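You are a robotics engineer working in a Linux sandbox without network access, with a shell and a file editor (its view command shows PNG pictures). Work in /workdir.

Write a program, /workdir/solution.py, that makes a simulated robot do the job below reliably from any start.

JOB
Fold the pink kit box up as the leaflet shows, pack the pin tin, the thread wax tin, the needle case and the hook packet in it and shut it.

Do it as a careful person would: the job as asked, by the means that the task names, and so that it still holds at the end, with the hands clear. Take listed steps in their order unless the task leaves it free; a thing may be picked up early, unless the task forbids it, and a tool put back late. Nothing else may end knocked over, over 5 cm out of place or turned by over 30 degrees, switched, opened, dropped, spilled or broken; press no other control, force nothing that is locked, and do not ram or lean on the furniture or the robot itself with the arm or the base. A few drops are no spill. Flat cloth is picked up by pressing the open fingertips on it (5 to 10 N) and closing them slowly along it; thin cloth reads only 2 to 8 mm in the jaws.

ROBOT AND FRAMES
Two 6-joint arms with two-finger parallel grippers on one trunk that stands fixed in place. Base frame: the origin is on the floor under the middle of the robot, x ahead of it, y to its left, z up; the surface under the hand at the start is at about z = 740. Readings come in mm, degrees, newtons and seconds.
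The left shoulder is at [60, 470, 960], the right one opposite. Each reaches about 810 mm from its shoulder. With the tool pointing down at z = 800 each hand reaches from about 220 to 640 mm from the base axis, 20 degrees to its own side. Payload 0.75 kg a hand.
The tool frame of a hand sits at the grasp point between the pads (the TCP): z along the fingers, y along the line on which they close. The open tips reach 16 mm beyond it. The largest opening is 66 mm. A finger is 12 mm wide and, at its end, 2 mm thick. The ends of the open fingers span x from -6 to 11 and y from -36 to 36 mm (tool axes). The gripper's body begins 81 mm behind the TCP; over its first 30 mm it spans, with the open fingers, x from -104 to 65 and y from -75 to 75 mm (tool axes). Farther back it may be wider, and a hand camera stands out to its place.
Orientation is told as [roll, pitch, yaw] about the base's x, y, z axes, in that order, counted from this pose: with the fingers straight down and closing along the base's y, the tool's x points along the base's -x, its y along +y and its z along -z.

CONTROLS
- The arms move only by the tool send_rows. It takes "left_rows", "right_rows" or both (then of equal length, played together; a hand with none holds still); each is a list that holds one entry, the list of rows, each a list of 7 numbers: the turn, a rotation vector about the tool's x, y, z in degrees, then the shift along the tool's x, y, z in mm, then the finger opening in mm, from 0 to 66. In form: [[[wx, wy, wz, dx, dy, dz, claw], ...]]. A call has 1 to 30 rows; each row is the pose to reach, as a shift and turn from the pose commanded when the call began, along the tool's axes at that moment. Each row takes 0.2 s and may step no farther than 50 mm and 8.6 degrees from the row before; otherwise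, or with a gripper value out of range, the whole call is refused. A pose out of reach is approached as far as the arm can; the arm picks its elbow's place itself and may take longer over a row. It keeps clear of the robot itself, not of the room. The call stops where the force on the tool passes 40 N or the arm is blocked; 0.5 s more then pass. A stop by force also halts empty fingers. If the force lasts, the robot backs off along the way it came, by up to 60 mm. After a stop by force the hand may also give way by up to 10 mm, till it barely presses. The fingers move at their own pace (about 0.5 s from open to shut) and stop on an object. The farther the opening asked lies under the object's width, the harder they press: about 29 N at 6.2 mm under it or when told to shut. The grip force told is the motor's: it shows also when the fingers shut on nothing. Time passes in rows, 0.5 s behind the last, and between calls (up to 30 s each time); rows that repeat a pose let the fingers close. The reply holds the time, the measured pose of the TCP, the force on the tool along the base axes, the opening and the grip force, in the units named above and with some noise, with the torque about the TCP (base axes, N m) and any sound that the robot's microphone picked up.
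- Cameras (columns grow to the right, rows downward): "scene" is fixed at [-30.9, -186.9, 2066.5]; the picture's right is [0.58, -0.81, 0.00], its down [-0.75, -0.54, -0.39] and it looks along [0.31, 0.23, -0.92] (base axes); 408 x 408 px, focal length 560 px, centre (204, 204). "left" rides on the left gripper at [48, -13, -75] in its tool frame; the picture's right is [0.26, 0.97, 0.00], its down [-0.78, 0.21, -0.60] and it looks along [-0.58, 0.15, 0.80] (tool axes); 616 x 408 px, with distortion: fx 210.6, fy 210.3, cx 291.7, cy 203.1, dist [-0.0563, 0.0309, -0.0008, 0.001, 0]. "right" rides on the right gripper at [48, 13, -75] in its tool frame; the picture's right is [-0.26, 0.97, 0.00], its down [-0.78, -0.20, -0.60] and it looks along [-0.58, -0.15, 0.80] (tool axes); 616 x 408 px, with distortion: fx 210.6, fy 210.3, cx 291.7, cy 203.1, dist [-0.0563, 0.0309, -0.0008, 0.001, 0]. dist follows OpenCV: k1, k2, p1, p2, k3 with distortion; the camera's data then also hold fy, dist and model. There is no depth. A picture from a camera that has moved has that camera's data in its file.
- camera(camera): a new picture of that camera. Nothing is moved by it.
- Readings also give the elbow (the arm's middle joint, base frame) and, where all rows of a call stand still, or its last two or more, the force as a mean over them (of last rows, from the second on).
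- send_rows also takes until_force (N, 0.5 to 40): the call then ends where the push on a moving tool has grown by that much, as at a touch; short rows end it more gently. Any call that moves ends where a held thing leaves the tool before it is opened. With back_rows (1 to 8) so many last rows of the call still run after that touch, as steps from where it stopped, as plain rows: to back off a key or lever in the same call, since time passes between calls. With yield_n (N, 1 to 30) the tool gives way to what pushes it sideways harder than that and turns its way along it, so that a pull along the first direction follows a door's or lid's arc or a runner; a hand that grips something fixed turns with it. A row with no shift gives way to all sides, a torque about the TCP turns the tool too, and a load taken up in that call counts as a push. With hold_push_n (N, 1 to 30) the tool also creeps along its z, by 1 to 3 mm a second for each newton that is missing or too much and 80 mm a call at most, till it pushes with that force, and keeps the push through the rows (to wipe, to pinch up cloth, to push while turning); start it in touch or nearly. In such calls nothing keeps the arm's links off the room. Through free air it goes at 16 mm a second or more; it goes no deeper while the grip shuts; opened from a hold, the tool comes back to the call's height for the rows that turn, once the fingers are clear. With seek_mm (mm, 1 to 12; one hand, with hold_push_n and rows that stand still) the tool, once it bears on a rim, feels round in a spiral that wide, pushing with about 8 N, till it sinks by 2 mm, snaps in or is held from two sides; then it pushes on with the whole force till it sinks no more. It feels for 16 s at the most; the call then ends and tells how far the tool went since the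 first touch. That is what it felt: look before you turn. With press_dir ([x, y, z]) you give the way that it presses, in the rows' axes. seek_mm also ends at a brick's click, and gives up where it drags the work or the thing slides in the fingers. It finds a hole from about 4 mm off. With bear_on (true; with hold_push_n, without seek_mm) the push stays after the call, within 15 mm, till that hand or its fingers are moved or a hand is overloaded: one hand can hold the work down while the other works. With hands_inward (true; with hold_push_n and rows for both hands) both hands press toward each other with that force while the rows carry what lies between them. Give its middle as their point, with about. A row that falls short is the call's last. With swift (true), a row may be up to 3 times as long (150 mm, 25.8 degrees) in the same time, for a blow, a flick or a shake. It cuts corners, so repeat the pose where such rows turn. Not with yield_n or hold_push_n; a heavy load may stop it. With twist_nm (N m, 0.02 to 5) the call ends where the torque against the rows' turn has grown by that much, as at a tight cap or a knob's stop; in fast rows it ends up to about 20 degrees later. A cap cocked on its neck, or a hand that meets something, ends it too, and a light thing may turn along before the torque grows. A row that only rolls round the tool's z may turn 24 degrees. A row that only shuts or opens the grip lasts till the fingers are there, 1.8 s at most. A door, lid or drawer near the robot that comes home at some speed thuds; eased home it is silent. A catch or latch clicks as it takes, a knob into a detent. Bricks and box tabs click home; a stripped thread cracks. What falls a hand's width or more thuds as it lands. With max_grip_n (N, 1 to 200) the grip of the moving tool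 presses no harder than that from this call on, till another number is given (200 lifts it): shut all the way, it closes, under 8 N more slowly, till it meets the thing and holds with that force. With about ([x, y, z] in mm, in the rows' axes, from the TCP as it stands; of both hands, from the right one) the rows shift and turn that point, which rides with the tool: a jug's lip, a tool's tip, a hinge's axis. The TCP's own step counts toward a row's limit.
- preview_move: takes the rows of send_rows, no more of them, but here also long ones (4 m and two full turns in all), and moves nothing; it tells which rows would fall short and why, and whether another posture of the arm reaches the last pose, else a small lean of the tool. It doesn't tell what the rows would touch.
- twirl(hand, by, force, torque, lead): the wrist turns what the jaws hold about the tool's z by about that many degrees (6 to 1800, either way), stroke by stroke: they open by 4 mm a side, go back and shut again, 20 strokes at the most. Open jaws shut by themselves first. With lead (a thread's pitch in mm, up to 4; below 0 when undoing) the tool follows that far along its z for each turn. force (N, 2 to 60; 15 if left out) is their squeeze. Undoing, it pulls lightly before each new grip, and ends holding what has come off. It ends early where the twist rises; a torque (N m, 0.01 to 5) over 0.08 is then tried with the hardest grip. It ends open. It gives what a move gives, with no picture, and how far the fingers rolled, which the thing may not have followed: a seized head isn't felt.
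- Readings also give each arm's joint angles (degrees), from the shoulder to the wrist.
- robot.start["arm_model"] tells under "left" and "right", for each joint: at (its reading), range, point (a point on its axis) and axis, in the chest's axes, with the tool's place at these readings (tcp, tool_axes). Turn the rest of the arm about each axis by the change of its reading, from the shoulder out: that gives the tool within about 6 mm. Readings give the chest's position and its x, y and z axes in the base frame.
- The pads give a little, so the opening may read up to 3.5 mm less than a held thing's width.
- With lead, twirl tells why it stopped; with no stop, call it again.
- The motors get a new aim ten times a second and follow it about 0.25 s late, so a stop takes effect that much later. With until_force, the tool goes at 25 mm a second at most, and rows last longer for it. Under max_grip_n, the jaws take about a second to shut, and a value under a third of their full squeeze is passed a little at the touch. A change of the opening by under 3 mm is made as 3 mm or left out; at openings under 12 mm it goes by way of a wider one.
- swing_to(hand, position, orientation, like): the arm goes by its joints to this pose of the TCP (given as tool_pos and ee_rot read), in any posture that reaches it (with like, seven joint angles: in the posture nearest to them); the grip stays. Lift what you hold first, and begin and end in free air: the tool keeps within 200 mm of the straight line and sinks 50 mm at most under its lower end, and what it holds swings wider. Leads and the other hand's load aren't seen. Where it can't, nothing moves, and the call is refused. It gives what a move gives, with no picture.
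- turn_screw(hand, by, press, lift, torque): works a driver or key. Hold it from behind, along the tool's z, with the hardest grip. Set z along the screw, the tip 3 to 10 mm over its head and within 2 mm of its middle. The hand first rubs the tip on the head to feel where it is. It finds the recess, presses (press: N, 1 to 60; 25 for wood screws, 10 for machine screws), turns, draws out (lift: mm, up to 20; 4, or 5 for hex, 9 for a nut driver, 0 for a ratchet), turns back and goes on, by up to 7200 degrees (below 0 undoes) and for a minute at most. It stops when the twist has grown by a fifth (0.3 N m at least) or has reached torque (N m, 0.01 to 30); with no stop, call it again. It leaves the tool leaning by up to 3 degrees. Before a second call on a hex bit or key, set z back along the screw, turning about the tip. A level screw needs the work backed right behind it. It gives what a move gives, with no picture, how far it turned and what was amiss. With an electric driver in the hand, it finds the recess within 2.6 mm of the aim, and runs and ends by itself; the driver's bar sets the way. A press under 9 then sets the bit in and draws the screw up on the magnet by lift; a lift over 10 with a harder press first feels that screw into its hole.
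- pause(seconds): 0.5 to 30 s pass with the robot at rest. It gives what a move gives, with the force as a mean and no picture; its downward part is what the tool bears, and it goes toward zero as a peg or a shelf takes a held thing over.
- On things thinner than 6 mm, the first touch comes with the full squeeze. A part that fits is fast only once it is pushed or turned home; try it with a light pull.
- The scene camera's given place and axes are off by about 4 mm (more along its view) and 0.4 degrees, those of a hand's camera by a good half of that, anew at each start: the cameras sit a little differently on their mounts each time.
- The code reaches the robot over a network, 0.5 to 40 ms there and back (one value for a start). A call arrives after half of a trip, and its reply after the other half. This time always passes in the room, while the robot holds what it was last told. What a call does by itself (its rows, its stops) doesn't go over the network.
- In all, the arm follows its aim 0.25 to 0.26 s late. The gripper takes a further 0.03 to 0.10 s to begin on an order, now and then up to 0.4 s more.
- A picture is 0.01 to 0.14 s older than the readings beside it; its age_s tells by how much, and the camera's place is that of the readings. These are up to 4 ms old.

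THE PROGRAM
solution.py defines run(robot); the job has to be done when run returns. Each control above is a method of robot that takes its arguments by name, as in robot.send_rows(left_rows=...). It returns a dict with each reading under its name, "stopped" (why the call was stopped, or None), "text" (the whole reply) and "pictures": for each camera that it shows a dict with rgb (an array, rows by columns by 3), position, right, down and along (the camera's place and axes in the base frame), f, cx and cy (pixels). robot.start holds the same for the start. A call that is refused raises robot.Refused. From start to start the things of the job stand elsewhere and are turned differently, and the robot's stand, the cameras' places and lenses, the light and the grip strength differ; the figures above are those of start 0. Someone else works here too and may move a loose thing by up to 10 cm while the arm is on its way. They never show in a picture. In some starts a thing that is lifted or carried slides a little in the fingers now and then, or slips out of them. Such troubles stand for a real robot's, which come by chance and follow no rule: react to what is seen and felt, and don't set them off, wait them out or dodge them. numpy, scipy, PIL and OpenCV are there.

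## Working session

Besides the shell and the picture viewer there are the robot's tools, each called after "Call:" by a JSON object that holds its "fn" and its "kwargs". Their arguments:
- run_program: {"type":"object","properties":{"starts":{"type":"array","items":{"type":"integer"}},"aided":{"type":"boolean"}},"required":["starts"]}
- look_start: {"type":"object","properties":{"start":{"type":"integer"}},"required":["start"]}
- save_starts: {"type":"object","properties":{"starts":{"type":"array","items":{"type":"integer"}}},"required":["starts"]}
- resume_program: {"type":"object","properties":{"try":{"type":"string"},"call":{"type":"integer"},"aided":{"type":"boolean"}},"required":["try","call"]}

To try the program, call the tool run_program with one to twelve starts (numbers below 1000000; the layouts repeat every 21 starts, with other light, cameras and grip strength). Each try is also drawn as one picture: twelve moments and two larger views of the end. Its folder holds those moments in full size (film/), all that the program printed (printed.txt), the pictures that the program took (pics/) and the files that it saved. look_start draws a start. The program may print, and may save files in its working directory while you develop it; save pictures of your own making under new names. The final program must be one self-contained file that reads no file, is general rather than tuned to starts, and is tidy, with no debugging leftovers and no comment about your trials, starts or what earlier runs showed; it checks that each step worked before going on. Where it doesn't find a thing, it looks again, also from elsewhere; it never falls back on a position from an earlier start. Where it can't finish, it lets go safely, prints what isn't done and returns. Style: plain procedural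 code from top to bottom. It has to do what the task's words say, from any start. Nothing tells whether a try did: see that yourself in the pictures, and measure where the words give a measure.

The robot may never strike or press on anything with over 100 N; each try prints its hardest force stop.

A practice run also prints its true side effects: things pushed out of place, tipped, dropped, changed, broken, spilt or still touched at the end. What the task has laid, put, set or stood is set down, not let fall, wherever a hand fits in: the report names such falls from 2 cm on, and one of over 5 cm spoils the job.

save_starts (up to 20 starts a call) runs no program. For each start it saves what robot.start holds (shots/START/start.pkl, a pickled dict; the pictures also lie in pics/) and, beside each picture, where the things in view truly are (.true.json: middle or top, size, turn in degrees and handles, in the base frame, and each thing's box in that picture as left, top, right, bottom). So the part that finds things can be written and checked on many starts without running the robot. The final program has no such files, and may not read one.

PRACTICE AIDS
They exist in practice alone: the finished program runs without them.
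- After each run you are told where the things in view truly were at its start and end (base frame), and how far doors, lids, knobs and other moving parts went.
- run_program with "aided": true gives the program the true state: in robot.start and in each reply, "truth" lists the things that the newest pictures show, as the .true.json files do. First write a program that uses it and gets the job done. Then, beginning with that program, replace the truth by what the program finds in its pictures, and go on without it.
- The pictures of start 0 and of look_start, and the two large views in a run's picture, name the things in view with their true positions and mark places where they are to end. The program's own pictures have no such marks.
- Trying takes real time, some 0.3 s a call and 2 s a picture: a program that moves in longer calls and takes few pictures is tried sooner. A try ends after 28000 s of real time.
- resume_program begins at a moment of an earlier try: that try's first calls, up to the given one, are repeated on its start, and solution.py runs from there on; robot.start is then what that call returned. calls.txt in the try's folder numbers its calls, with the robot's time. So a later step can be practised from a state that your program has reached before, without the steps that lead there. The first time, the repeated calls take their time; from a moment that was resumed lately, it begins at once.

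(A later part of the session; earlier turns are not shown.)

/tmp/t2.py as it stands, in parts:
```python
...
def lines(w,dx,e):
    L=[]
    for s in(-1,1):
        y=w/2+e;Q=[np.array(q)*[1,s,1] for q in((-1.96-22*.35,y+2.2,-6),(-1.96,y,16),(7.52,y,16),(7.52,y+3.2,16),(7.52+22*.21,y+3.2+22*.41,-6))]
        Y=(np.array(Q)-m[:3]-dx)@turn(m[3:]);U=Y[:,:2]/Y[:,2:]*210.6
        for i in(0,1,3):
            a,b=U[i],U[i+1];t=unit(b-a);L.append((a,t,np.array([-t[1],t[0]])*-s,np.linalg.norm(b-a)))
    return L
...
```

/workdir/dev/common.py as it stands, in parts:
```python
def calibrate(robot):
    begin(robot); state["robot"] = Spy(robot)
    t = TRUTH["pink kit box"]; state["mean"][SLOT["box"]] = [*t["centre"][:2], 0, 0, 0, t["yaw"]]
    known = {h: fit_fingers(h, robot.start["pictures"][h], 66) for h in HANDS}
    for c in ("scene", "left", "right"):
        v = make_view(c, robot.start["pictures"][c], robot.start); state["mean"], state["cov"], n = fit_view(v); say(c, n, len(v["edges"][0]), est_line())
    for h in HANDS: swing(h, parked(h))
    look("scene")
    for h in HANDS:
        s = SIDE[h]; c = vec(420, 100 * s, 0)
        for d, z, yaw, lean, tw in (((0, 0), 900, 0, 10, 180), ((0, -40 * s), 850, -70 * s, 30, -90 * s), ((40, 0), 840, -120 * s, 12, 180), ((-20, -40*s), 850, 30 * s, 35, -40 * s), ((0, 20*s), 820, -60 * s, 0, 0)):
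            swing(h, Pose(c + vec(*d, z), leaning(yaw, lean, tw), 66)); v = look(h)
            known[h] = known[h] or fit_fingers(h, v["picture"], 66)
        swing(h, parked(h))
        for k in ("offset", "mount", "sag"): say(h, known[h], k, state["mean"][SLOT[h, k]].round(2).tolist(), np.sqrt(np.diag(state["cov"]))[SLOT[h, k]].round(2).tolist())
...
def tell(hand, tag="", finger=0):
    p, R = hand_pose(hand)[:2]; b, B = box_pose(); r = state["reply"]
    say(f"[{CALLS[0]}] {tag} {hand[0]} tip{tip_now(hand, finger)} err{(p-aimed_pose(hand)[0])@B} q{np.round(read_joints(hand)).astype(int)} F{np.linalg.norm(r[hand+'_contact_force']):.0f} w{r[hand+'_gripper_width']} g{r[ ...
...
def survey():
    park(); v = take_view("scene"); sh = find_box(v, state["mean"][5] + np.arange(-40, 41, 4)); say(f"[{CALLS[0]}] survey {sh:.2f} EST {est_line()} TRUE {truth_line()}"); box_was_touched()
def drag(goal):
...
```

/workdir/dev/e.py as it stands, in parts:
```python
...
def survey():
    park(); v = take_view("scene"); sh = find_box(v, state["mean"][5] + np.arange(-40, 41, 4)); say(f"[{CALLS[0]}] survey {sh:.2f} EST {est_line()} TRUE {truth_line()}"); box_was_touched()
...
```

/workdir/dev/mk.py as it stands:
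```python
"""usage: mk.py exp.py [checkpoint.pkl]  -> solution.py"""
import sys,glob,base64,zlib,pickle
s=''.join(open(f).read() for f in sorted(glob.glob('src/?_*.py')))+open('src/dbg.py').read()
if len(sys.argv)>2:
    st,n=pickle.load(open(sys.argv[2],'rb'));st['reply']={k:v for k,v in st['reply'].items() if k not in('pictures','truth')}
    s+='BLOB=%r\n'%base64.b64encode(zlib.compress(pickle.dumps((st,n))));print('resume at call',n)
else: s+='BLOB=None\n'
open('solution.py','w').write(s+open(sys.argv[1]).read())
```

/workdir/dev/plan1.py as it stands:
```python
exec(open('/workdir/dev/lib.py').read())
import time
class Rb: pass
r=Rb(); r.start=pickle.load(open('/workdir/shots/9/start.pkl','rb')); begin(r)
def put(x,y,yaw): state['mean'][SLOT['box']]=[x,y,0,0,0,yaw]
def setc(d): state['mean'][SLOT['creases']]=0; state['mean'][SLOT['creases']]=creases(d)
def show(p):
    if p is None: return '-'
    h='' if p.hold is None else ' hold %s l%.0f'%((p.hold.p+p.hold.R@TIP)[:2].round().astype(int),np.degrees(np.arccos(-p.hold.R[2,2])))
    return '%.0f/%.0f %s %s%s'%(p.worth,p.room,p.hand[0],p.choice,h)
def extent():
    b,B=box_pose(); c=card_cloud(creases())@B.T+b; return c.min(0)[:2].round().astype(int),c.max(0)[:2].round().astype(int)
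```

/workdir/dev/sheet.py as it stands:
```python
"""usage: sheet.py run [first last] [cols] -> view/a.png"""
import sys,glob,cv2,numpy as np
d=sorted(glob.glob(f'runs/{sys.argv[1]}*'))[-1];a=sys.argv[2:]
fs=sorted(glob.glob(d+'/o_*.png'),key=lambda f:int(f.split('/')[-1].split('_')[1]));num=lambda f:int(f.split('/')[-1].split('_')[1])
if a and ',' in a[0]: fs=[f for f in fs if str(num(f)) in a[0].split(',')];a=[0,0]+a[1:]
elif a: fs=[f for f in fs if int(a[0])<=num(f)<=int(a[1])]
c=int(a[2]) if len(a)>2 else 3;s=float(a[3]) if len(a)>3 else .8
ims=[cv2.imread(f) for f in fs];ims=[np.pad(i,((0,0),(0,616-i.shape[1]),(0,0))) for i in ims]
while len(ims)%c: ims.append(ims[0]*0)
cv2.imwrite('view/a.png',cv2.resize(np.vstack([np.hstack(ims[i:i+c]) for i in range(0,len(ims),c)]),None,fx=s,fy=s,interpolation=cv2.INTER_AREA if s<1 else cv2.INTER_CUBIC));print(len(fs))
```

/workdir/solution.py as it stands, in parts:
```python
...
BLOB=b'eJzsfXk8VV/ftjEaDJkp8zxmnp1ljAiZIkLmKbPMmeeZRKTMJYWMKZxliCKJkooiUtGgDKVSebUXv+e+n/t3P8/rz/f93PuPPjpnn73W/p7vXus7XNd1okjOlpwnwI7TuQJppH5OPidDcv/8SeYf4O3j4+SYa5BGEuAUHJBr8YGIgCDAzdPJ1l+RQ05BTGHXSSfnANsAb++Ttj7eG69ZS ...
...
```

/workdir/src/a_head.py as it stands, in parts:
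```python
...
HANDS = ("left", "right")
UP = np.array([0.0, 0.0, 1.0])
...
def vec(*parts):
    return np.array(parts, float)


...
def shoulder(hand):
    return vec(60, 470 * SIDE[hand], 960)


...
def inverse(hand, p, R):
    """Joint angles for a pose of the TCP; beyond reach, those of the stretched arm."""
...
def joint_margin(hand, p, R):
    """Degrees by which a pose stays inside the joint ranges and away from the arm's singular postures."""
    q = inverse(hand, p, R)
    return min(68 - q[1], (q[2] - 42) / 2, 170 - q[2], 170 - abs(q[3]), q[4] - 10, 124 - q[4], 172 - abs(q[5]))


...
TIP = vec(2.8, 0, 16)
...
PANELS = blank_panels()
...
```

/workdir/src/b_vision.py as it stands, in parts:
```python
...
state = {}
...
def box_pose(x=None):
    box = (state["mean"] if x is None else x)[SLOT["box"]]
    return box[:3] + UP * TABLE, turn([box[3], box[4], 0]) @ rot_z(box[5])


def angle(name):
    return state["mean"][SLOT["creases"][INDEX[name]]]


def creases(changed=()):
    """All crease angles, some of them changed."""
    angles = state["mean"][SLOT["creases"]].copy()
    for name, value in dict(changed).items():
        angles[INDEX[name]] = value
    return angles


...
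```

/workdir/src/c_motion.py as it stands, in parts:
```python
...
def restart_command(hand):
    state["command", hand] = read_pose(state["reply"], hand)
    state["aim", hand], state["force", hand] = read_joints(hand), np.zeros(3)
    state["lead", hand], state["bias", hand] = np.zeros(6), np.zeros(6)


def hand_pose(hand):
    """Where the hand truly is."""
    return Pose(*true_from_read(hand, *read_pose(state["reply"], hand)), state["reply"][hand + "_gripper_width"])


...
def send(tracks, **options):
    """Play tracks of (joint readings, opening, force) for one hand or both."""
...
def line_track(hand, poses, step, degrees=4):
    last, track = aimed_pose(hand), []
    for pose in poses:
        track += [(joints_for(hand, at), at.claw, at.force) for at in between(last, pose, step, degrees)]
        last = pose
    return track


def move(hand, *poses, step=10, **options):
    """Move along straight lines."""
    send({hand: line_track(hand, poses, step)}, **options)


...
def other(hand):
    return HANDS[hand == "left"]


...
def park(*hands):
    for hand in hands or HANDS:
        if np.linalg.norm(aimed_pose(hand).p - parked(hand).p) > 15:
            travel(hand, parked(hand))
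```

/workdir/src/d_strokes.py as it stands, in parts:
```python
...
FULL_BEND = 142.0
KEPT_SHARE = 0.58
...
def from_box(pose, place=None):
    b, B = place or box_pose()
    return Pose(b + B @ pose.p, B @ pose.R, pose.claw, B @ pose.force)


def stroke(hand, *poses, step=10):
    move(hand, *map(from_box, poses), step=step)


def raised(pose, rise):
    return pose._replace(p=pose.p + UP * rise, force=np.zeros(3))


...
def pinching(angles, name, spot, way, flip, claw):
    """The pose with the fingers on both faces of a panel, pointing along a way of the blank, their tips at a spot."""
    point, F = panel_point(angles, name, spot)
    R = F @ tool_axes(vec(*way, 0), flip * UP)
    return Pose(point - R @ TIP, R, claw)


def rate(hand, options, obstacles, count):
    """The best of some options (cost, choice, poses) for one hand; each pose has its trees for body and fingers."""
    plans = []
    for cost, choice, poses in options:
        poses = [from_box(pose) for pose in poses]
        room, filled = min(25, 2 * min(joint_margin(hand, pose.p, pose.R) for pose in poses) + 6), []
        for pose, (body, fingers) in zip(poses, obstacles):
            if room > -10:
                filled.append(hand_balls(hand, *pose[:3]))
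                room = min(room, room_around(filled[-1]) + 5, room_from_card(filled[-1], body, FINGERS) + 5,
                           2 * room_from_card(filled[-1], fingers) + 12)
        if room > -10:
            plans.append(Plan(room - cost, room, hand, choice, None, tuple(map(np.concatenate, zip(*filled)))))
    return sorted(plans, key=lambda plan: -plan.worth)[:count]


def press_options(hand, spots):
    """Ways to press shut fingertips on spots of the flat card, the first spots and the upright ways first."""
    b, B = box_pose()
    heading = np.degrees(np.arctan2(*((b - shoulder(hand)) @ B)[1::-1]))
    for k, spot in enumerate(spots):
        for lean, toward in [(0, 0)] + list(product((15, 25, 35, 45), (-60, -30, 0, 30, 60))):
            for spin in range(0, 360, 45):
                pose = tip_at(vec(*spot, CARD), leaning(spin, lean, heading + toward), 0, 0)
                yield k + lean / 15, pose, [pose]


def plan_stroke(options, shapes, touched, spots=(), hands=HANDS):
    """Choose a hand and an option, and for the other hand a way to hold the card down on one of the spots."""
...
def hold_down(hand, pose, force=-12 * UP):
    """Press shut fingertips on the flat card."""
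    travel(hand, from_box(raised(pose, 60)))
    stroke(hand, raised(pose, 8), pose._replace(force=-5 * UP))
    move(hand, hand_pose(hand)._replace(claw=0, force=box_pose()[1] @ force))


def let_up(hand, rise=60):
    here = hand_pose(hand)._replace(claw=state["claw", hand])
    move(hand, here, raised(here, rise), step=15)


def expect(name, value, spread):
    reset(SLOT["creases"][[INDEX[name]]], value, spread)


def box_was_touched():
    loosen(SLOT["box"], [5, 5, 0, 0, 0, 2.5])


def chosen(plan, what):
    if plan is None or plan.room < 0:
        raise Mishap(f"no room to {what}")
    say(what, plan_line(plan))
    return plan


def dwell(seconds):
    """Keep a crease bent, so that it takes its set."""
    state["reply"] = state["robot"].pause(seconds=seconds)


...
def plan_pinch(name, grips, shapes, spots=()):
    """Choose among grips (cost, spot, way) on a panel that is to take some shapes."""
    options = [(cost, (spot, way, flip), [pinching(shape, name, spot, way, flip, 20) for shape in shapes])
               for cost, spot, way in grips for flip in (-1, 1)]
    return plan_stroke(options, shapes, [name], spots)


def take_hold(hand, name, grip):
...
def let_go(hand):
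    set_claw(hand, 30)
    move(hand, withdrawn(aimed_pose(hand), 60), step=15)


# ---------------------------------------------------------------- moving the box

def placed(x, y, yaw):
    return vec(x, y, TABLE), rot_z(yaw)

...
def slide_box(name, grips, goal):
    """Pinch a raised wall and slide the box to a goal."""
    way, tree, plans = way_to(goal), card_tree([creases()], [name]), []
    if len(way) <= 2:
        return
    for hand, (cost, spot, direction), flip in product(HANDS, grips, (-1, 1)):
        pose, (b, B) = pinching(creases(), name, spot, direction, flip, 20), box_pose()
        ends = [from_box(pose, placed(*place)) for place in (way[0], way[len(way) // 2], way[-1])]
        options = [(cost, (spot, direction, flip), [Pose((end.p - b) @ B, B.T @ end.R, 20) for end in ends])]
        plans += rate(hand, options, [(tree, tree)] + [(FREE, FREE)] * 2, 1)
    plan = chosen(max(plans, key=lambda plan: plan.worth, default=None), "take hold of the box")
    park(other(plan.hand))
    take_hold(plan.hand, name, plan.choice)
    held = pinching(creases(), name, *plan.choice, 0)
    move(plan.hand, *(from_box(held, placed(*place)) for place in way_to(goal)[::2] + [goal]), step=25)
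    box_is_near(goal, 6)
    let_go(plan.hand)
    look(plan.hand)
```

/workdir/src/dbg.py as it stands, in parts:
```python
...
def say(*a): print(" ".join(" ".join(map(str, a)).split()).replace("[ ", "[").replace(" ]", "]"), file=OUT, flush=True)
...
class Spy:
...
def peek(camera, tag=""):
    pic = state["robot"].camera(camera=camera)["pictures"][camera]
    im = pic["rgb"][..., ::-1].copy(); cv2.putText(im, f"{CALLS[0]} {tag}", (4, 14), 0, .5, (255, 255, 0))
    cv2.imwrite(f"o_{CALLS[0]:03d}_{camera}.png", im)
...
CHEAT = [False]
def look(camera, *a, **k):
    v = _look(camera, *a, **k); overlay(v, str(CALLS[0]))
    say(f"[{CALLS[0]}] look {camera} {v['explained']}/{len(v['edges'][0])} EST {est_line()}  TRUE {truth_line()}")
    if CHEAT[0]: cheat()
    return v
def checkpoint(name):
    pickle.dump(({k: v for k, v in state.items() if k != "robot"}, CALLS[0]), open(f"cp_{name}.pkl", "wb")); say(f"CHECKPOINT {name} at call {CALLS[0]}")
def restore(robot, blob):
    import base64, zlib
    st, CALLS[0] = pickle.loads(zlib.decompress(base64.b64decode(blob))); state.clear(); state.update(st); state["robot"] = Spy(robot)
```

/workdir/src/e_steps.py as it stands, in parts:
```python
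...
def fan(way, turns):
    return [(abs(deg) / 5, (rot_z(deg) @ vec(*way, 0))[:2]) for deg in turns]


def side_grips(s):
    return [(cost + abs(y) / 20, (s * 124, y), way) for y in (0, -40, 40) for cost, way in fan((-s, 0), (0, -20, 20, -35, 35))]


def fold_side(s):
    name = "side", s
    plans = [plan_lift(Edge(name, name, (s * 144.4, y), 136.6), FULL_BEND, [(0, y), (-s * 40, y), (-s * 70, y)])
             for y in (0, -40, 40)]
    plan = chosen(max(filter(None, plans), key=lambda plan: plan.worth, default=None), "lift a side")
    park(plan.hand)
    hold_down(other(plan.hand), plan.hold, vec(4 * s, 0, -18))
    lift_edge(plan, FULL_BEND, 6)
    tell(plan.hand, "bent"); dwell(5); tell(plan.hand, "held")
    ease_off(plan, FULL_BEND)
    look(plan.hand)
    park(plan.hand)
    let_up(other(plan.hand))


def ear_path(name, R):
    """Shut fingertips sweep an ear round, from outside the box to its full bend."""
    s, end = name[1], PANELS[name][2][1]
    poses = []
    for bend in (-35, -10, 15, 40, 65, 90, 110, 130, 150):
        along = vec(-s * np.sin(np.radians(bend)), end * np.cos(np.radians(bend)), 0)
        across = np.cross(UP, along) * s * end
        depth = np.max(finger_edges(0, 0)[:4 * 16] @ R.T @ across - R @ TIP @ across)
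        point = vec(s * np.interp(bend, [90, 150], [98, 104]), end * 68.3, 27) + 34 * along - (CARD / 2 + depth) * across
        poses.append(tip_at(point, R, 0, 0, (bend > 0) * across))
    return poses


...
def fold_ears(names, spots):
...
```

```bash
cd /workdir; cat runs/025_start9/dbg.txt; python3 dev/sheet.py 025 0 999 4 0.7
```

```text
[39] look scene 565/569 EST [442.5 -114.3 -2.] TRUE (451,-111,2,-2)
lift a side PLAN 10/15 r (Edge(crease=('side', -1), panel=('side', -1), spot=(-144.4, 40), width=136.6), 25, 1) hold [70 40] l45
[44] look right 525/541 EST [441.8 -114.1 -2.1] TRUE (452,-113,1,-2)
[46] push 8.0 r tip[-143.6 38. -1.7] err[-2. -1.3 -1.5] q[61 40 91 -15 41 -19] F29 w56.6 g5.9 (452,-113,1,-2)
[47] push 9.5 r tip[-143.6 38.1 -1.6] err[-1.8 -1.2 -1.3] q[61 40 91 -15 41 -18] F27 w57.1 g6.8 (452,-112,1,-2)
[48] prised r tip[-137.5 39.5 21.3] err[-7. 0.1 -7.2] q[61 38 90 -13 45 -21] F16 w56.8 g6.7 (452,-111,1,-2) ssi-=28
[50] look right 532/543 EST [442.2 -112.9 -2.6] ssi-=8 TRUE (452,-111,1,-2) ssi-=8
[51] bent r tip[-62.8 40.1 26.1] err[-1.2 0.4 1.9] q[61 39 90 -33 40 -5] F19 w14.6 g0.8 (452,-111,1,-2) ssi-=137 fea-=-4 bea-=-4
[52] held r tip[-61.5 40.3 24.9] err[0.1 0.6 0.8] q[61 39 90 -33 40 -5] F15 w14.6 g0.8 (452,-111,1,-2) ssi-=140 fea-=-11 bea-=-11
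[54] look right 524/570 EST [440.7 -111.8 -2.9] ssi-=79 TRUE (452,-111,1,-2) ssi-=81 fea-=-1 bea-=-1
CHECKPOINT s1 at call 56
take hold of the box PLAN 9/11 r ((-124, 40), array([1., 0.]), -1)
[59] look right 618/714 EST [441.6 -111.3 -2.6] ssi-=78 fea-=-1 bea-=-1 TRUE (453,-111,2,-2) ssi-=81 fea-=-1 bea-=-1
[65] look right 413/494 EST [366.4 -157.5 -11.6] ssi-=80 fea-=-1 bea-=-1 TRUE (377,-157,2,-11) ssi-=80 fea-=-1 bea-=-1
[67] survey 0.99 EST [367.3 -159.4 -11.4] ssi-=80 fea-=-1 bea-=-1 TRUE (377,-157,2,-11) ssi-=80 fea-=-1 bea-=-1
CHECKPOINT m1 at call 67
lift a side PLAN 12/15 r (Edge(crease=('side', 1), panel=('side', 1), spot=(144.4, 0), width=136.6), 25, 1) hold [-40 0] l35
[72] look right 403/407 EST [366. -159.1 -11.7] ssi-=80 fea-=-1 bea-=-1 TRUE (377,-157,1,-11) ssi-=80 fea-=-1 bea-=-1
[74] push 8.0 r tip[144.1 2.8 -0.3] err[1.1 2.7 -0.] q[32 52 66 8 66 129] F31 w59.1 g7.1 (377,-157,1,-11) ssi-=80 fea-=-1 bea-=-1
[75] prised r tip[132.3 1.3 30.5] err[1. 1.3 2.3] q[33 47 70 8 68 130] F25 w58.5 g5.5 (376,-158,1,-11) ssi-=80 fea-=-1 bea-=-1 ssi+=40
[77] look right 233/236 EST [364.4 -158.8 -12.2] ssi-=80 fea-=-1 bea-=-1 ssi+=16 TRUE (376,-158,1,-11) ssi-=80 fea-=-1 bea-=-1 ssi+=16
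[78] bent r tip[63.6 1. 27.4] err[1.7 0.7 3.] q[32 50 68 17 77 128] F17 w13.4 g0.0 (376,-157,1,-11) ssi-=80 fea-=-1 bea-=-1 ssi+=137 fea+=-4 bea+=-4
[79] held r tip[62.8 0.9 26.9] err[0.8 0.5 2.6] q[32 50 68 17 77 128] F12 w13.7 g1.0 (376,-157,1,-11) ssi-=80 fea-=-1 bea-=-1 ssi+=138 fea+=-8 bea+=-8
[81] look right 118/118 EST [365.5 -158.6 -12.] ssi-=80 fea-=-1 bea-=-1 ssi+=82 TRUE (376,-157,1,-11) ssi-=80 fea-=-1 bea-=-1 ssi+=80 fea+=-1 bea+=-1
CHECKPOINT s2 at call 83
9
```

View /workdir/view/a.png

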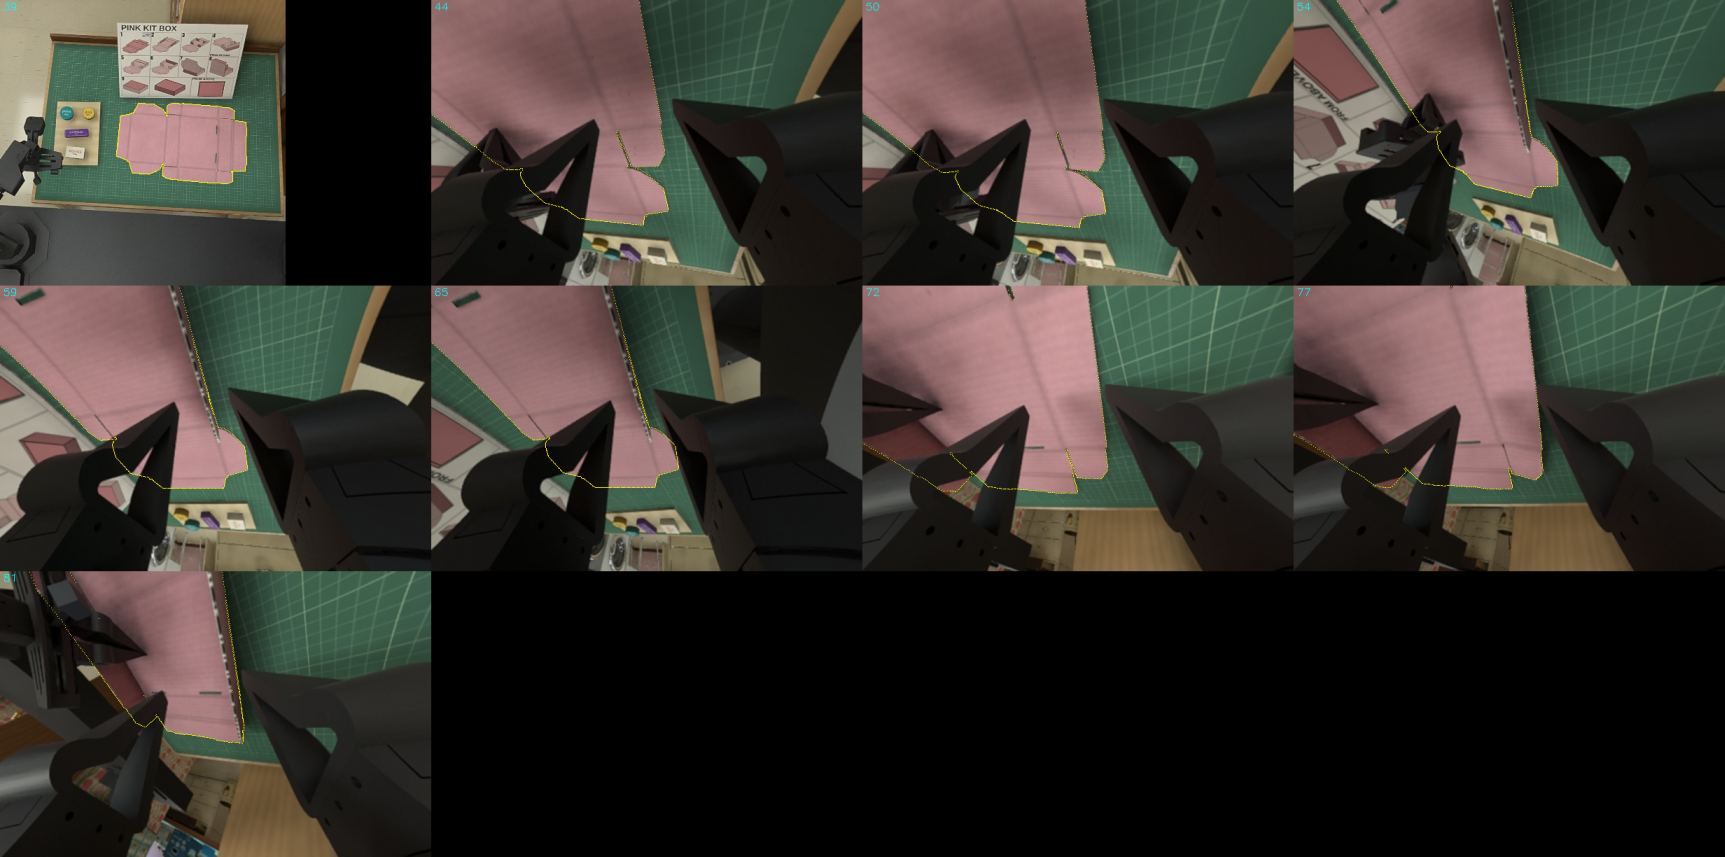

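```bash
cd /workdir; cat dev/common.py > dev/e.py; cat >> dev/e.py <<'EOF'
def run(robot):
    restore(robot, BLOB); CHEAT[0] = True
    try:
        slide_box(("side", 1), side_grips(1), vec(345, -180, 0)); survey(); checkpoint("m2")
        fold_ears([("front ear", -1), ("front ear", 1)], [(0, 200), (0, 100), (0, 270)]); checkpoint("e1")
        fold_ears([("back ear", -1), ("back ear", 1)], [(0, 230), (0, 270), (0, -150), (0, -90)]); survey(); checkpoint("e2")
    except Mishap as e:
        say("MISHAP", e); peek("scene"); peek("left"); peek("right")
EOF
python3 dev/mk.py dev/e.py runs/025_start9/cp_s2.pkl
```

```text
resume at call 83
```

Call:
{"fn": "resume_program", "kwargs": {"try": "025_start9", "call": 83, "aided": true}}

```text
start 9: the program ran to its end; ended at 245 s after 31 calls; force stops 0; side effects: kitbox lid is still touched; picture: runs/026_start9/film.png
truly, at the start (base frame, mm): pink kit box middle [448.0, -71.0, 741.0], turned 0.0 degrees; pin tin middle [528.0, 374.0, 757.0], turned -88.0 degrees; pink kit box inside top [448.0, -69.0, 743.0], turned 0.0 degrees; thread wax tin middle [532.0, 294.0, 757.0], turned -88.0 degrees; needle case middle [455.0, 331.0, 757.0], turned -84.0 degrees; hook packet middle [382.0, 328.0, 757.0], turned -93.0 degrees; notions board middle [460.0, 331.0, 744.0], turned -88.0 degrees; pink kit box left side middle [328.0, -71.0, 741.0], turned to 0.0 degrees (shut 90.0, open 0.0); pink kit box left back ear middle [328.0, 25.0, 741.0], turned to 0.0 degrees (shut 90.0, open 0.0); pink kit box lid flap middle [449.0, 201.0, 741.0], turned to 0.0 degrees (shut 90.0, open 0.0); pink kit box left lid wing middle [339.0, 119.0, 741.0], turned to 0.0 degrees (shut 90.0, open 0.0);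 pink kit box left front ear middle [328.0, -168.0, 741.0], turned to -0.0 degrees (shut 90.0, open 0.0); pink kit box back wall middle [449.0, 25.0, 741.0], turned to -0.0 degrees (shut 90.0, open 0.0); pink kit box lid middle [449.0, 115.0, 741.0], turned to 0.0 degrees (shut 90.0, open 0.0); pink kit box front wall middle [448.0, -167.0, 741.0], turned to -0.0 degrees (shut 90.0, open 0.0); pink kit box wall top middle [448.0, -194.0, 741.0], turned to -0.0 degrees (shut 90.0, open 0.0)
truly, at the end (base frame, mm): pink kit box middle [356.0, -176.0, 742.0], turned 0.0 degrees; pin tin middle [528.0, 374.0, 757.0], turned -88.0 degrees; pink kit box inside top [356.0, -174.0, 743.0], turned 0.0 degrees; thread wax tin middle [532.0, 294.0, 757.0], turned -88.0 degrees; needle case middle [455.0, 331.0, 757.0], turned -84.0 degrees; hook packet middle [382.0, 328.0, 757.0], turned -93.0 degrees; pink kit box lid middle [354.0, 11.0, 741.0], turned to 0.0 degrees (shut 90.0, open 0.0); pink kit box right front ear middle [456.0, -273.0, 765.0], turned to 0.5 degrees (shut 90.0, open 0.0); pink kit box lid flap middle [354.0, 97.0, 741.0], turned to 0.0 degrees (shut 90.0, open 0.0); pink kit box back wall middle [355.0, -80.0, 742.0], turned to -0.1 degrees (shut 90.0, open 0.0); pink kit box right lid wing middle [465.0, 14.0, 742.0], turned to 0.1 degrees (shut 90.0, open 0.0); pink kit box left lid wing middle [244.0, 13.0, 742.0], turned to 0.1 degrees (shut 90.0, open 0.0); pink kit box front wall middle [356.0, -271.0, 742.0], turned to 0.1 degrees (shut 90.0, open 0.0); pink kit box wall top middle [356.0, -299.0, 742.0], turned to 0.2 degrees (shut 90.0, open 0.0); pink kit box right side middle [456.0, -175.0, 765.0], turned to 80.2 degrees (shut 90.0, open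 0.0); pink kit box inner wall middle [356.0, -326.0, 742.0], turned to 1.2 degrees (shut 90.0, open 0.0)
truly, parts that move: pink kit box left side turns from 90 (shut) to 0 (open) degrees: 0 at the start, 0 to 140 on the way, 81.2 at the end; pink kit box left back ear turns from 90 (shut) to 0 (open) degrees: 0 at the start, -11.3 to 0 on the way, -1.3 at the end; pink kit box lid flap turns from 90 (shut) to 0 (open) degrees: 0 at the start, 0 to 0 on the way, 0 at the end; pink kit box left lid wing turns from 90 (shut) to 0 (open) degrees: 0 at the start, 0 to 0.1 on the way, 0.1 at the end; pink kit box left front ear turns from 90 (shut) to 0 (open) degrees: -0 at the start, -11.3 to 1 on the way, 1 at the end; pink kit box back wall turns from 90 (shut) to 0 (open) degrees: -0 at the start, -0.1 to 0.1 on the way, -0.1 at the end; pink kit box lid turns from 90 (shut) to 0 (open) degrees: 0 at the start, 0 to 0 on the way, 0 at the end; pink kit box front wall turns from 90 (shut) to 0 (open) degrees: -0 at the start, -0 to 0.1 on the way, 0.1 at the end
```

```bash
cd /workdir; cat runs/026_start9/dbg.txt; python3 dev/sheet.py 026 0 999 3 0.8
```

```text
take hold of the box PLAN 25/25 r ((124, 0), array([-1., 0.]), -1)
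[86] look right 84/85 EST [366.1 -158.5 -12.] ssi-=80 fea-=-1 bea-=-1 ssi+=80 fea+=-1 bea+=-1 TRUE (378,-157,2,-11) ssi-=80 ssi+=80 fea+=-1 bea+=-1
[92] look right 291/291 EST [344. -182.7 0.2] ssi-=80 fea-=-1 bea-=-1 ssi+=79 fea+=-1 bea+=-1 TRUE (356,-178,2,0) ssi-=80 ssi+=80 fea+=-1 bea+=-1
[94] survey 0.99 EST [345.6 -180. -0.2] ssi-=81 fea-=-1 bea-=-1 ssi+=81 fea+=-1 bea+=-1 TRUE (356,-178,2,0) ssi-=80 fea-=-1 bea-=-1 ssi+=80 fea+=-1
CHECKPOINT m2 at call 94
fold the ears PLAN 13/13 r [[0. 1. 0.] [1. -0. 0.] [0. 0. -1.]] hold [0 200] l0
[99] look right 267/388 EST [345.3 -181.7 -0.5] ssi-=81 fea-=-1 bea-=-1 ssi+=81 fea+=-1 bea+=-1 TRUE (356,-178,2,0) ssi-=80 fea-=-1 bea-=-1 bea+=-1
[100] bent r tip[-78.6 -45. 26.9] err[-2.2 1.1 0.3] q[50 17 127 0 32 139] F11 w0.0 g25.6 (362,-176,2,2) rim=1 inner=1 ssi-=118
[104] look right 197/445 EST [346.3 -182.1 -0.1] ssi-=80 fea-=82 bea-=-1 ssi+=81 fea+=-1 bea+=-1 TRUE (363,-176,2,2) rim=1 inner=1 ssi-=81 fea-=1
[106] look right 167/350 EST [348.4 -182.2 -0.1] rim=1 inner=1 ssi-=81 bea-=-1 ssi+=81 fea+=-1 bea+=-1 TRUE (363,-176,2,2) bea-=-1 ssi+=80 fea+=-1 bea+=-1
[107] bent r tip[87.2 -41.3 28.2] err[1.3 -0.1 0.7] q[34 33 97 -1 45 123] F10 w0.0 g25.9 (359,-175,2,1) ssi+=113 bea+=-1
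MISHAP the box is not where it was expected
10
```

View /workdir/view/a.png

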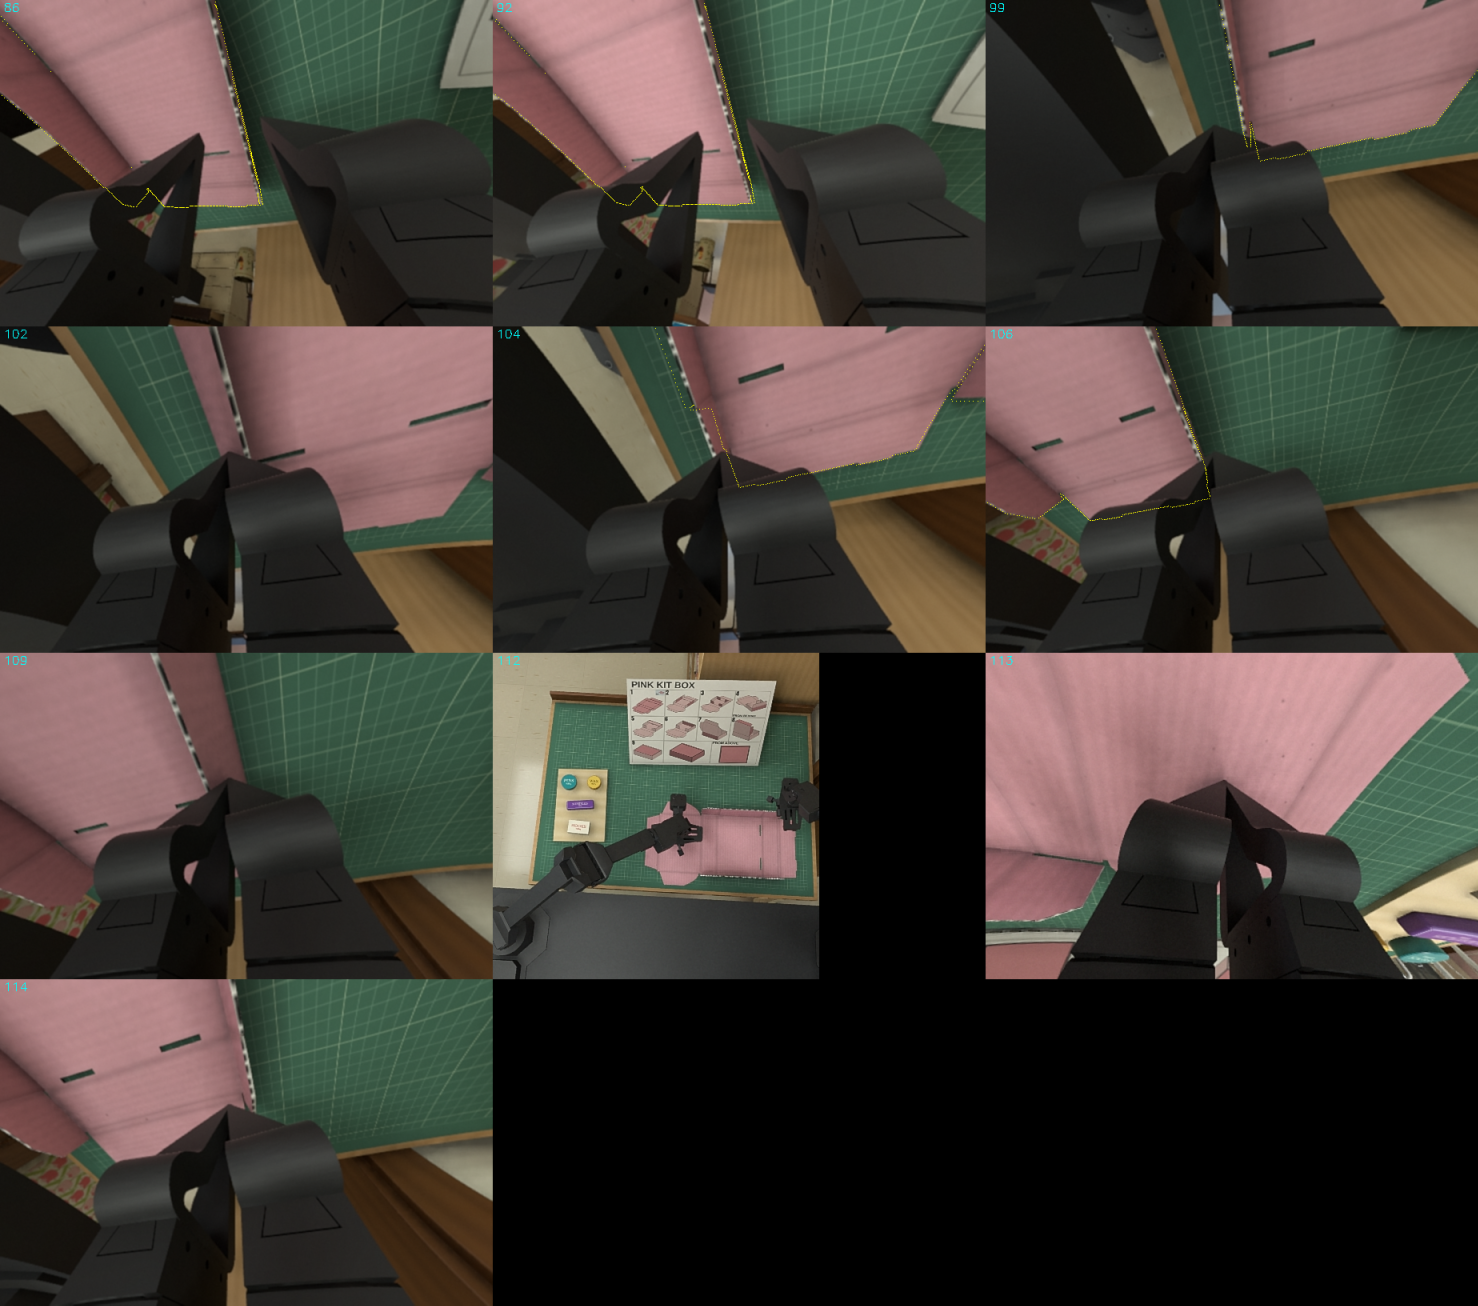

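```bash
cd /workdir; python3 - <<'EOF'
import re
p='src/d_strokes.py'; s=open(p).read()
s=s.replace('''        room, filled = min(25, 2 * min(joint_margin(hand, pose.p, pose.R) for pose in poses) + 6), []
''','''        room, filled = min(25, 2 * min(joint_margin(hand, pose.p, pose.R) for pose in poses) + 6), []
        if room > -10 and len(poses) > 1 and abs(np.diff([inverse(hand, pose.p, pose.R) for pose in poses], axis=0)).max() > 130:
            continue
''')
s=s.replace('''    heading = np.degrees(np.arctan2(*((b - shoulder(hand)) @ B)[1::-1]))
    for k, spot in enumerate(spots):
''','''    heading = np.degrees(np.arctan2(*((b - shoulder(hand)) @ B)[1::-1]))
    held = state["hold", hand]
    if held is not None and cdist(spots, [(held.p + held.R @ TIP)[:2]]).min() < 1:
        yield -8, held, [held]
    for k, spot in enumerate(spots):
''')
s=s.replace('''    move(hand, hand_pose(hand)._replace(claw=0, force=box_pose()[1] @ force))


def let_up(hand, rise=60):
    here = hand_pose(hand)._replace(claw=state["claw", hand])
    move(hand, here, raised(here, rise), step=15)
''','''    move(hand, hand_pose(hand)._replace(claw=0, force=box_pose()[1] @ force))
    state["hold", hand] = pose


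def let_up(*hands):
    for hand in hands or HANDS:
        if state["hold", hand] is not None:
            here, state["hold", hand] = hand_pose(hand)._replace(claw=0), None
            move(hand, here, raised(here, 60), step=15)


def get_ready(plan, force=-10 * UP):
    """Have the other hand hold the card down as a plan wants it, unless it does so already."""
    if state["hold", other(plan.hand)] is not plan.hold:
        let_up()
        park(plan.hand)
        hold_down(other(plan.hand), plan.hold, force)
''')
s=s.replace('''    return plan_stroke(options, shapes, [name], spots)
''','''    return plan_stroke(options, shapes, [name, PANELS[name][0]], spots)
''')
s=s.replace('''

# ---------------------------------------------------------------- moving the box
''','''

def twist_in(name, grips, spots):
    """Pinch a raised panel and turn it about its crease so far that it springs back to nearly square."""
    shapes = [creases({name: bend}) for bend in np.linspace(angle(name), FULL_BEND, 4)]
    plan = chosen(plan_pinch(name, grips, shapes, spots), "fold a flap")
    get_ready(plan)
    take_hold(plan.hand, name, plan.choice)
    for start, end in ((angle(name), FULL_BEND), (FULL_BEND, KEPT_SHARE * FULL_BEND)):
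        stroke(plan.hand, *(pinching(creases({name: bend}), name, *plan.choice, 0)
                            for bend in np.linspace(start, end, int(abs(end - start) / 8) + 2)[1:]), step=20, degrees=8.2)
        tell(plan.hand, "twisted")
        if end == FULL_BEND:
            dwell(4); peek(plan.hand)
    expect(name, KEPT_SHARE * FULL_BEND, 8)
    box_was_touched()
    let_go(plan.hand)
    look(plan.hand)


# ---------------------------------------------------------------- moving the box
''')
s=s.replace('''def stroke(hand, *poses, step=10):
    move(hand, *map(from_box, poses), step=step)''','''def stroke(hand, *poses, **options):
    move(hand, *map(from_box, poses), **options)''')
s=s.replace('''    park(other(plan.hand))
    take_hold(plan.hand, name, plan.choice)''','''    let_up()
    park(other(plan.hand))
    take_hold(plan.hand, name, plan.choice)''')
open(p,'w').write(s)
p='src/c_motion.py'; s=open(p).read()
s=s.replace('''def move(hand, *poses, step=10, **options):
    """Move along straight lines."""
    send({hand: line_track(hand, poses, step)}, **options)''','''def move(hand, *poses, step=10, degrees=4, **options):
    """Move along straight lines."""
    send({hand: line_track(hand, poses, step, degrees)}, **options)''')
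s=s.replace('''    state["lead", hand], state["bias", hand] = np.zeros(6), np.zeros(6)
''','''    state["lead", hand], state["bias", hand], state["hold", hand] = np.zeros(6), np.zeros(6), None
''')
open(p,'w').write(s)
p='src/e_steps.py'; s=open(p).read()
s=s[:s.index('def ear_path')]
s=s.replace('''    park(plan.hand)
    hold_down(other(plan.hand), plan.hold, vec(4 * s, 0, -18))
''','''    get_ready(plan, vec(4 * s, 0, -18))
''').replace('''    park(plan.hand)
    let_up(other(plan.hand))
''','')
s+='''def ear_grips(name):
    s, end = name[1], PANELS[name][2][1]
    return [(cost, (s * 124, end * 102), way) for cost, way in fan((-s, 0), (0, -15, 15, -30, 30))]


def fold_ear(name):
    far = [(0, 150), (0, 230), (0, 275)] if name[0] == "front ear" else [(0, 230), (0, 275), (0, -150), (0, -90)]
    twist_in(name, ear_grips(name), far)
'''
open(p,'w').write(s)
p='src/dbg.py'; s=open(p).read()
s=s.replace('state["robot"] = Spy(robot)\n','state["robot"] = Spy(robot)\n    for h in HANDS: state.setdefault(("hold", h), None)\n')
open(p,'w').write(s)
p='dev/common.py'; s=open(p).read()
s=s.replace('    park(); v = take_view','    let_up(); park(); v = take_view')
open(p,'w').write(s)
EOF
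cat dev/lib.py; cat > /tmp/t.py <<'EOF'
exec(open('/workdir/dev/plan1.py').read())
for place in ((345,-180,0),(380,-160,0),(400,-120,0),(365,-160,-12),(345,-20,180),(385,-100,170),(400,-60,180)):
    put(*place); d={("side",-1):80,("side",1):80}; print(place)
    for name in (("front ear",-1),("front ear",1),("back ear",-1),("back ear",1)):
        setc(d); t=time.time()
        far = [(0, 150), (0, 230), (0, 275)] if name[0] == "front ear" else [(0, 230), (0, 275), (0, -150), (0, -90)]
        shapes = [creases({name: bend}) for bend in np.linspace(0, FULL_BEND, 4)]
        print('  ',name,show(plan_pinch(name, ear_grips(name), shapes, far)),'%.1fs'%(time.time()-t)); d[name]=80
EOF
python3 /tmp/t.py
```

```text
import glob,pickle,sys
exec(''.join(open(f).read() for f in sorted(glob.glob('/workdir/src/?_*.py'))))
np.set_printoptions(precision=2,suppress=True,linewidth=200)
def jac(h,q):
    p,R=forward(h,q);J=np.zeros((6,6))
    for j in range(6):
        p1,R1=forward(h,q+1e-3*(np.arange(6)==j));J[:,j]=np.r_[(p1-p)/1000,np.radians(rotvec(R1@R.T))]/np.radians(1e-3)
    return J
(345, -180, 0)
   ('front ear', -1) 3/4 r ((-124, -102), array([1., 0.]), -1) hold [  0 150] l15 0.6s
   ('front ear', 1) 24/25 r ((124, -102), array([-1.,  0.]), 1) hold [  0 150] l15 0.6s
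   ('back ear', -1) 4/4 r ((-124, 102), array([1., 0.]), -1) hold [  0 230] l0 0.5s
   ('back ear', 1) 12/12 r ((124, 102), array([-1.,  0.]), -1) hold [  0 230] l0 0.5s
(380, -160, 0)
   ('front ear', -1) 10/11 r ((-124, -102), array([1., 0.]), -1) hold [  0 150] l15 0.6s
   ('front ear', 1) 24/25 r ((124, -102), array([-1.,  0.]), 1) hold [  0 150] l15 0.6s
   ('back ear', -1) 10/11 r ((-124, 102), array([1., 0.]), -1) hold [  0 230] l15 0.5s
   ('back ear', 1) - 0.0s
(400, -120, 0)
   ('front ear', -1) 24/25 r ((-124, -102), array([1., 0.]), 1) hold [  0 150] l15 0.7s
   ('front ear', 1) 23/23 r ((124, -102), array([-1.,  0.]), 1) hold [  0 150] l0 0.6s
   ('back ear', -1) 24/25 r ((-124, 102), array([1., 0.]), -1) hold [  0 230] l15 0.9s
   ('back ear', 1) - 0.1s
(365, -160, -12)
   ('front ear', -1) 3/4 r ((-124, -102), array([1., 0.]), -1) hold [  0 150] l15 0.5s
   ('front ear', 1) 24/25 r ((124, -102), array([-1.,  0.]), 1) hold [  0 150] l15 0.5s
   ('back ear', -1) 17/18 r ((-124, 102), array([1., 0.]), -1) hold [  0 230] l15 0.7s
   ('back ear', 1) -5/-5 r ((124, 102), array([-1.,  0.]), -1) hold [  0 230] l0 0.2s
(345, -20, 180)
   ('front ear', -1) - 0.0s
   ('front ear', 1) 4/4 l ((124, -102), array([-1.,  0.]), -1) hold [  0 150] l0 0.3s
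   ('back ear', -1) 11/13 r ((-124, 102), array([1., 0.]), 1) hold [   0 -150] l0 0.2s
   ('back ear', 1) 2/4 r ((124, 102), array([-1.,  0.]), -1) hold [   0 -150] l0 0.5s
(385, -100, 170)
   ('front ear', -1) - 0.0s
   ('front ear', 1) 22/22 l ((124, -102), array([-1.,  0.]), -1) hold [  0 150] l0 0.3s
   ('back ear', -1) 23/25 r ((-124, 102), array([1., 0.]), 1) hold [   0 -150] l0 0.2s
   ('back ear', 1) 3/5 r ((124, 102), array([-1.,  0.]), -1) hold [   0 -150] l0 0.3s
(400, -60, 180)
   ('front ear', -1) - 0.0s
   ('front ear', 1) 25/25 l ((124, -102), array([-1.,  0.]), -1) hold [  0 150] l0 0.4s
   ('back ear', -1) 1/3 r ((-124, 102), array([1., 0.]), 1) hold [   0 -150] l0 0.2s
   ('back ear', 1) 23/25 r ((124, 102), array([-1.,  0.]), 1) hold [   0 -150] l0 0.2s
```

```bash
cd /workdir; cat > /tmp/t.py <<'EOF'
exec(open('/workdir/dev/plan1.py').read())
for place in ((365,-180,0),(365,-200,-10),(360,-200,8),(345,-20,180),(360,-10,190),(360,-10,170),(385,-100,170),(370,-120,180)):
    put(*place); d={("side",-1):80,("side",1):80}; print(place)
    for name in (("front ear",-1),("front ear",1),("back ear",-1),("back ear",1)):
        setc(d); t=time.time()
        far = [(0, 150), (0, 230), (0, 275)] if name[0] == "front ear" else [(0, 230), (0, 275), (0, -150), (0, -90)]
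        shapes = [creases({name: bend,("side",name[1]):88}) for bend in np.linspace(0, FULL_BEND, 4)]
        p=plan_pinch(name, ear_grips(name), shapes, far)
        print('  ',name,show(p), '' if p is None else [inverse(p.hand,*from_box(pinching(sh,name,*p.choice,0))[:2]).round().astype(int).tolist() for sh in shapes[::3]]); d[name]=80
EOF
python3 /tmp/t.py
```

```text
(365, -180, 0)
   ('front ear', -1) 19/20 r ((-124, -102), array([1., 0.]), 1) hold [  0 150] l15 [[43, 12, 138, -3, 29, 135], [48, 19, 124, -3, 36, -2]]
   ('front ear', 1) 24/25 r ((124, -102), array([-1.,  0.]), 1) hold [  0 150] l15 [[25, 35, 95, 1, 53, -66], [32, 36, 92, 1, 54, 83]]
   ('back ear', -1) 19/20 r ((-124, 102), array([1., 0.]), -1) hold [  0 275] l0 [[63, 33, 97, -2, 49, -25], [56, 27, 109, -2, 43, 110]]
   ('back ear', 1) 17/17 r ((124, 102), array([-1.,  0.]), -1) hold [  0 230] l0 [[44, 56, 53, 1, 73, 133], [41, 44, 75, 1, 62, -12]]
(365, -200, -10)
   ('front ear', -1) 13/15 r ((-124, -102), array([1., 0.]), 1) hold [  0 150] l25 [[45, 10, 140, -3, 29, 148], [49, 18, 126, -3, 35, 9]]
   ('front ear', 1) 23/25 r ((124, -102), array([-1.,  0.]), 1) hold [  0 150] l25 [[22, 30, 103, 1, 49, -59], [29, 32, 99, 2, 51, 90]]
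   ('back ear', -1) 24/25 r ((-124, 102), array([1., 0.]), -1) hold [  0 275] l0 [[61, 34, 95, -2, 50, -18], [54, 27, 109, -3, 43, 118]]
   ('back ear', 1) 23/24 r ((124, 102), array([-1.,  0.]), -1) hold [  0 230] l15 [[39, 52, 60, 2, 69, 139], [37, 41, 81, 2, 59, -6]]
(360, -200, 8)
   ('front ear', -1) 24/25 r ((-124, -102), array([1., 0.]), 1) hold [  0 150] l15 [[36, 10, 140, -2, 28, 119], [44, 16, 129, -2, 33, -14]]
   ('front ear', 1) 24/25 r ((124, -102), array([-1.,  0.]), 1) hold [  0 150] l15 [[24, 35, 93, 1, 54, -74], [31, 35, 93, 1, 54, 75]]
   ('back ear', -1) 14/15 r ((-124, 102), array([1., 0.]), -1) hold [  0 230] l15 [[63, 28, 108, -2, 43, -33], [54, 23, 117, -2, 39, 100]]
   ('back ear', 1) 24/25 r ((124, 102), array([-1.,  0.]), -1) hold [  0 230] l15 [[44, 51, 62, 1, 68, 126], [41, 42, 80, 1, 60, -20]]
(345, -20, 180)
   ('front ear', -1) 8/8 l ((-124, -102), array([1., 0.]), -1) hold [  0 150] l0 [[45, 52, 60, 2, 70, -45], [50, 60, 44, 2, 77, 102]]
   ('front ear', 1) 15/15 l ((124, -102), array([-1.,  0.]), -1) hold [  0 150] l0 [[65, 31, 102, -2, 47, 157], [66, 41, 82, -2, 56, 15]]
   ('back ear', -1) 23/25 r ((-124, 102), array([1., 0.]), 1) hold [   0 -150] l0 [[42, 46, 71, 1, 64, -49], [48, 52, 61, 2, 69, 99]]
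   ('back ear', 1) 13/15 r ((124, 102), array([-1.,  0.]), -1) hold [   0 -150] l0 [[63, 27, 110, -3, 43, -25], [64, 34, 94, -2, 50, -167]]
(360, -10, 190)
   ('front ear', -1) 17/17 l ((-124, -102), array([1., 0.]), -1) hold [  0 150] l0 [[43, 48, 69, 2, 65, -37], [48, 56, 53, 2, 73, 110]]
   ('front ear', 1) 15/15 l ((124, -102), array([-1.,  0.]), -1) hold [  0 150] l0 [[66, 32, 100, -3, 48, 167], [65, 42, 79, -2, 58, 24]]
   ('back ear', -1) 4/6 r ((-124, 102), array([1., 0.]), 1) hold [   0 -150] l0 [[42, 56, 52, 1, 74, -58], [48, 61, 42, 1, 78, 89]]
   ('back ear', 1) 23/25 r ((124, 102), array([-1.,  0.]), 1) hold [   0 -150] l0 [[58, 27, 108, -2, 43, 139], [61, 36, 91, -2, 52, 0]]
(360, -10, 170)
   ('front ear', -1) -7/-7 l ((-124, -102), array([1., 0.]), -1) hold [  0 150] l0 [[44, 60, 44, 1, 78, -57], [49, 68, 29, 1, 85, 91]]
   ('front ear', 1) 25/25 l ((124, -102), array([-1.,  0.]), -1) hold [  0 150] l0 [[59, 30, 104, -2, 45, 141], [62, 39, 85, -2, 54, 1]]
   ('back ear', -1) 22/24 r ((-124, 102), array([1., 0.]), 1) hold [   0 -150] l0 [[42, 45, 74, 2, 62, -39], [47, 52, 60, 2, 69, 108]]
   ('back ear', 1) 13/15 r ((124, 102), array([-1.,  0.]), -1) hold [   0 -150] l0 [[65, 30, 103, -3, 46, -13], [64, 39, 87, -2, 54, -156]]
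(385, -100, 170)
   ('front ear', -1) - 
   ('front ear', 1) 20/23 l ((124, -102), array([-0.97, -0.26]), -1) hold [  0 150] l0 [[65, 53, 59, -10, 79, 149], [64, 46, 73, -3, 44, 4]]
   ('back ear', -1) 23/25 r ((-124, 102), array([1., 0.]), 1) hold [   0 -150] l0 [[32, 39, 85, 2, 57, -49], [38, 44, 77, 2, 61, 99]]
   ('back ear', 1) 20/22 r ((124, 102), array([-1.,  0.]), 1) hold [   0 -150] l0 [[54, 21, 120, -3, 38, 157], [56, 30, 104, -3, 46, 15]]
(370, -120, 180)
   ('front ear', -1) - 
   ('front ear', 1) 6/9 l ((124, -102), array([-0.97, -0.26]), -1) hold [  0 150] l0 [[69, 60, 45, -7, 88, 161], [69, 51, 64, -8, 50, 21]]
   ('back ear', -1) 23/25 r ((-124, 102), array([1., 0.]), 1) hold [   0 -150] l0 [[31, 40, 85, 1, 57, -60], [38, 42, 80, 1, 60, 89]]
   ('back ear', 1) 21/23 r ((124, 102), array([-1.,  0.]), 1) hold [   0 -150] l0 [[50, 17, 127, -3, 34, 142], [54, 25, 112, -2, 41, 4]]
```

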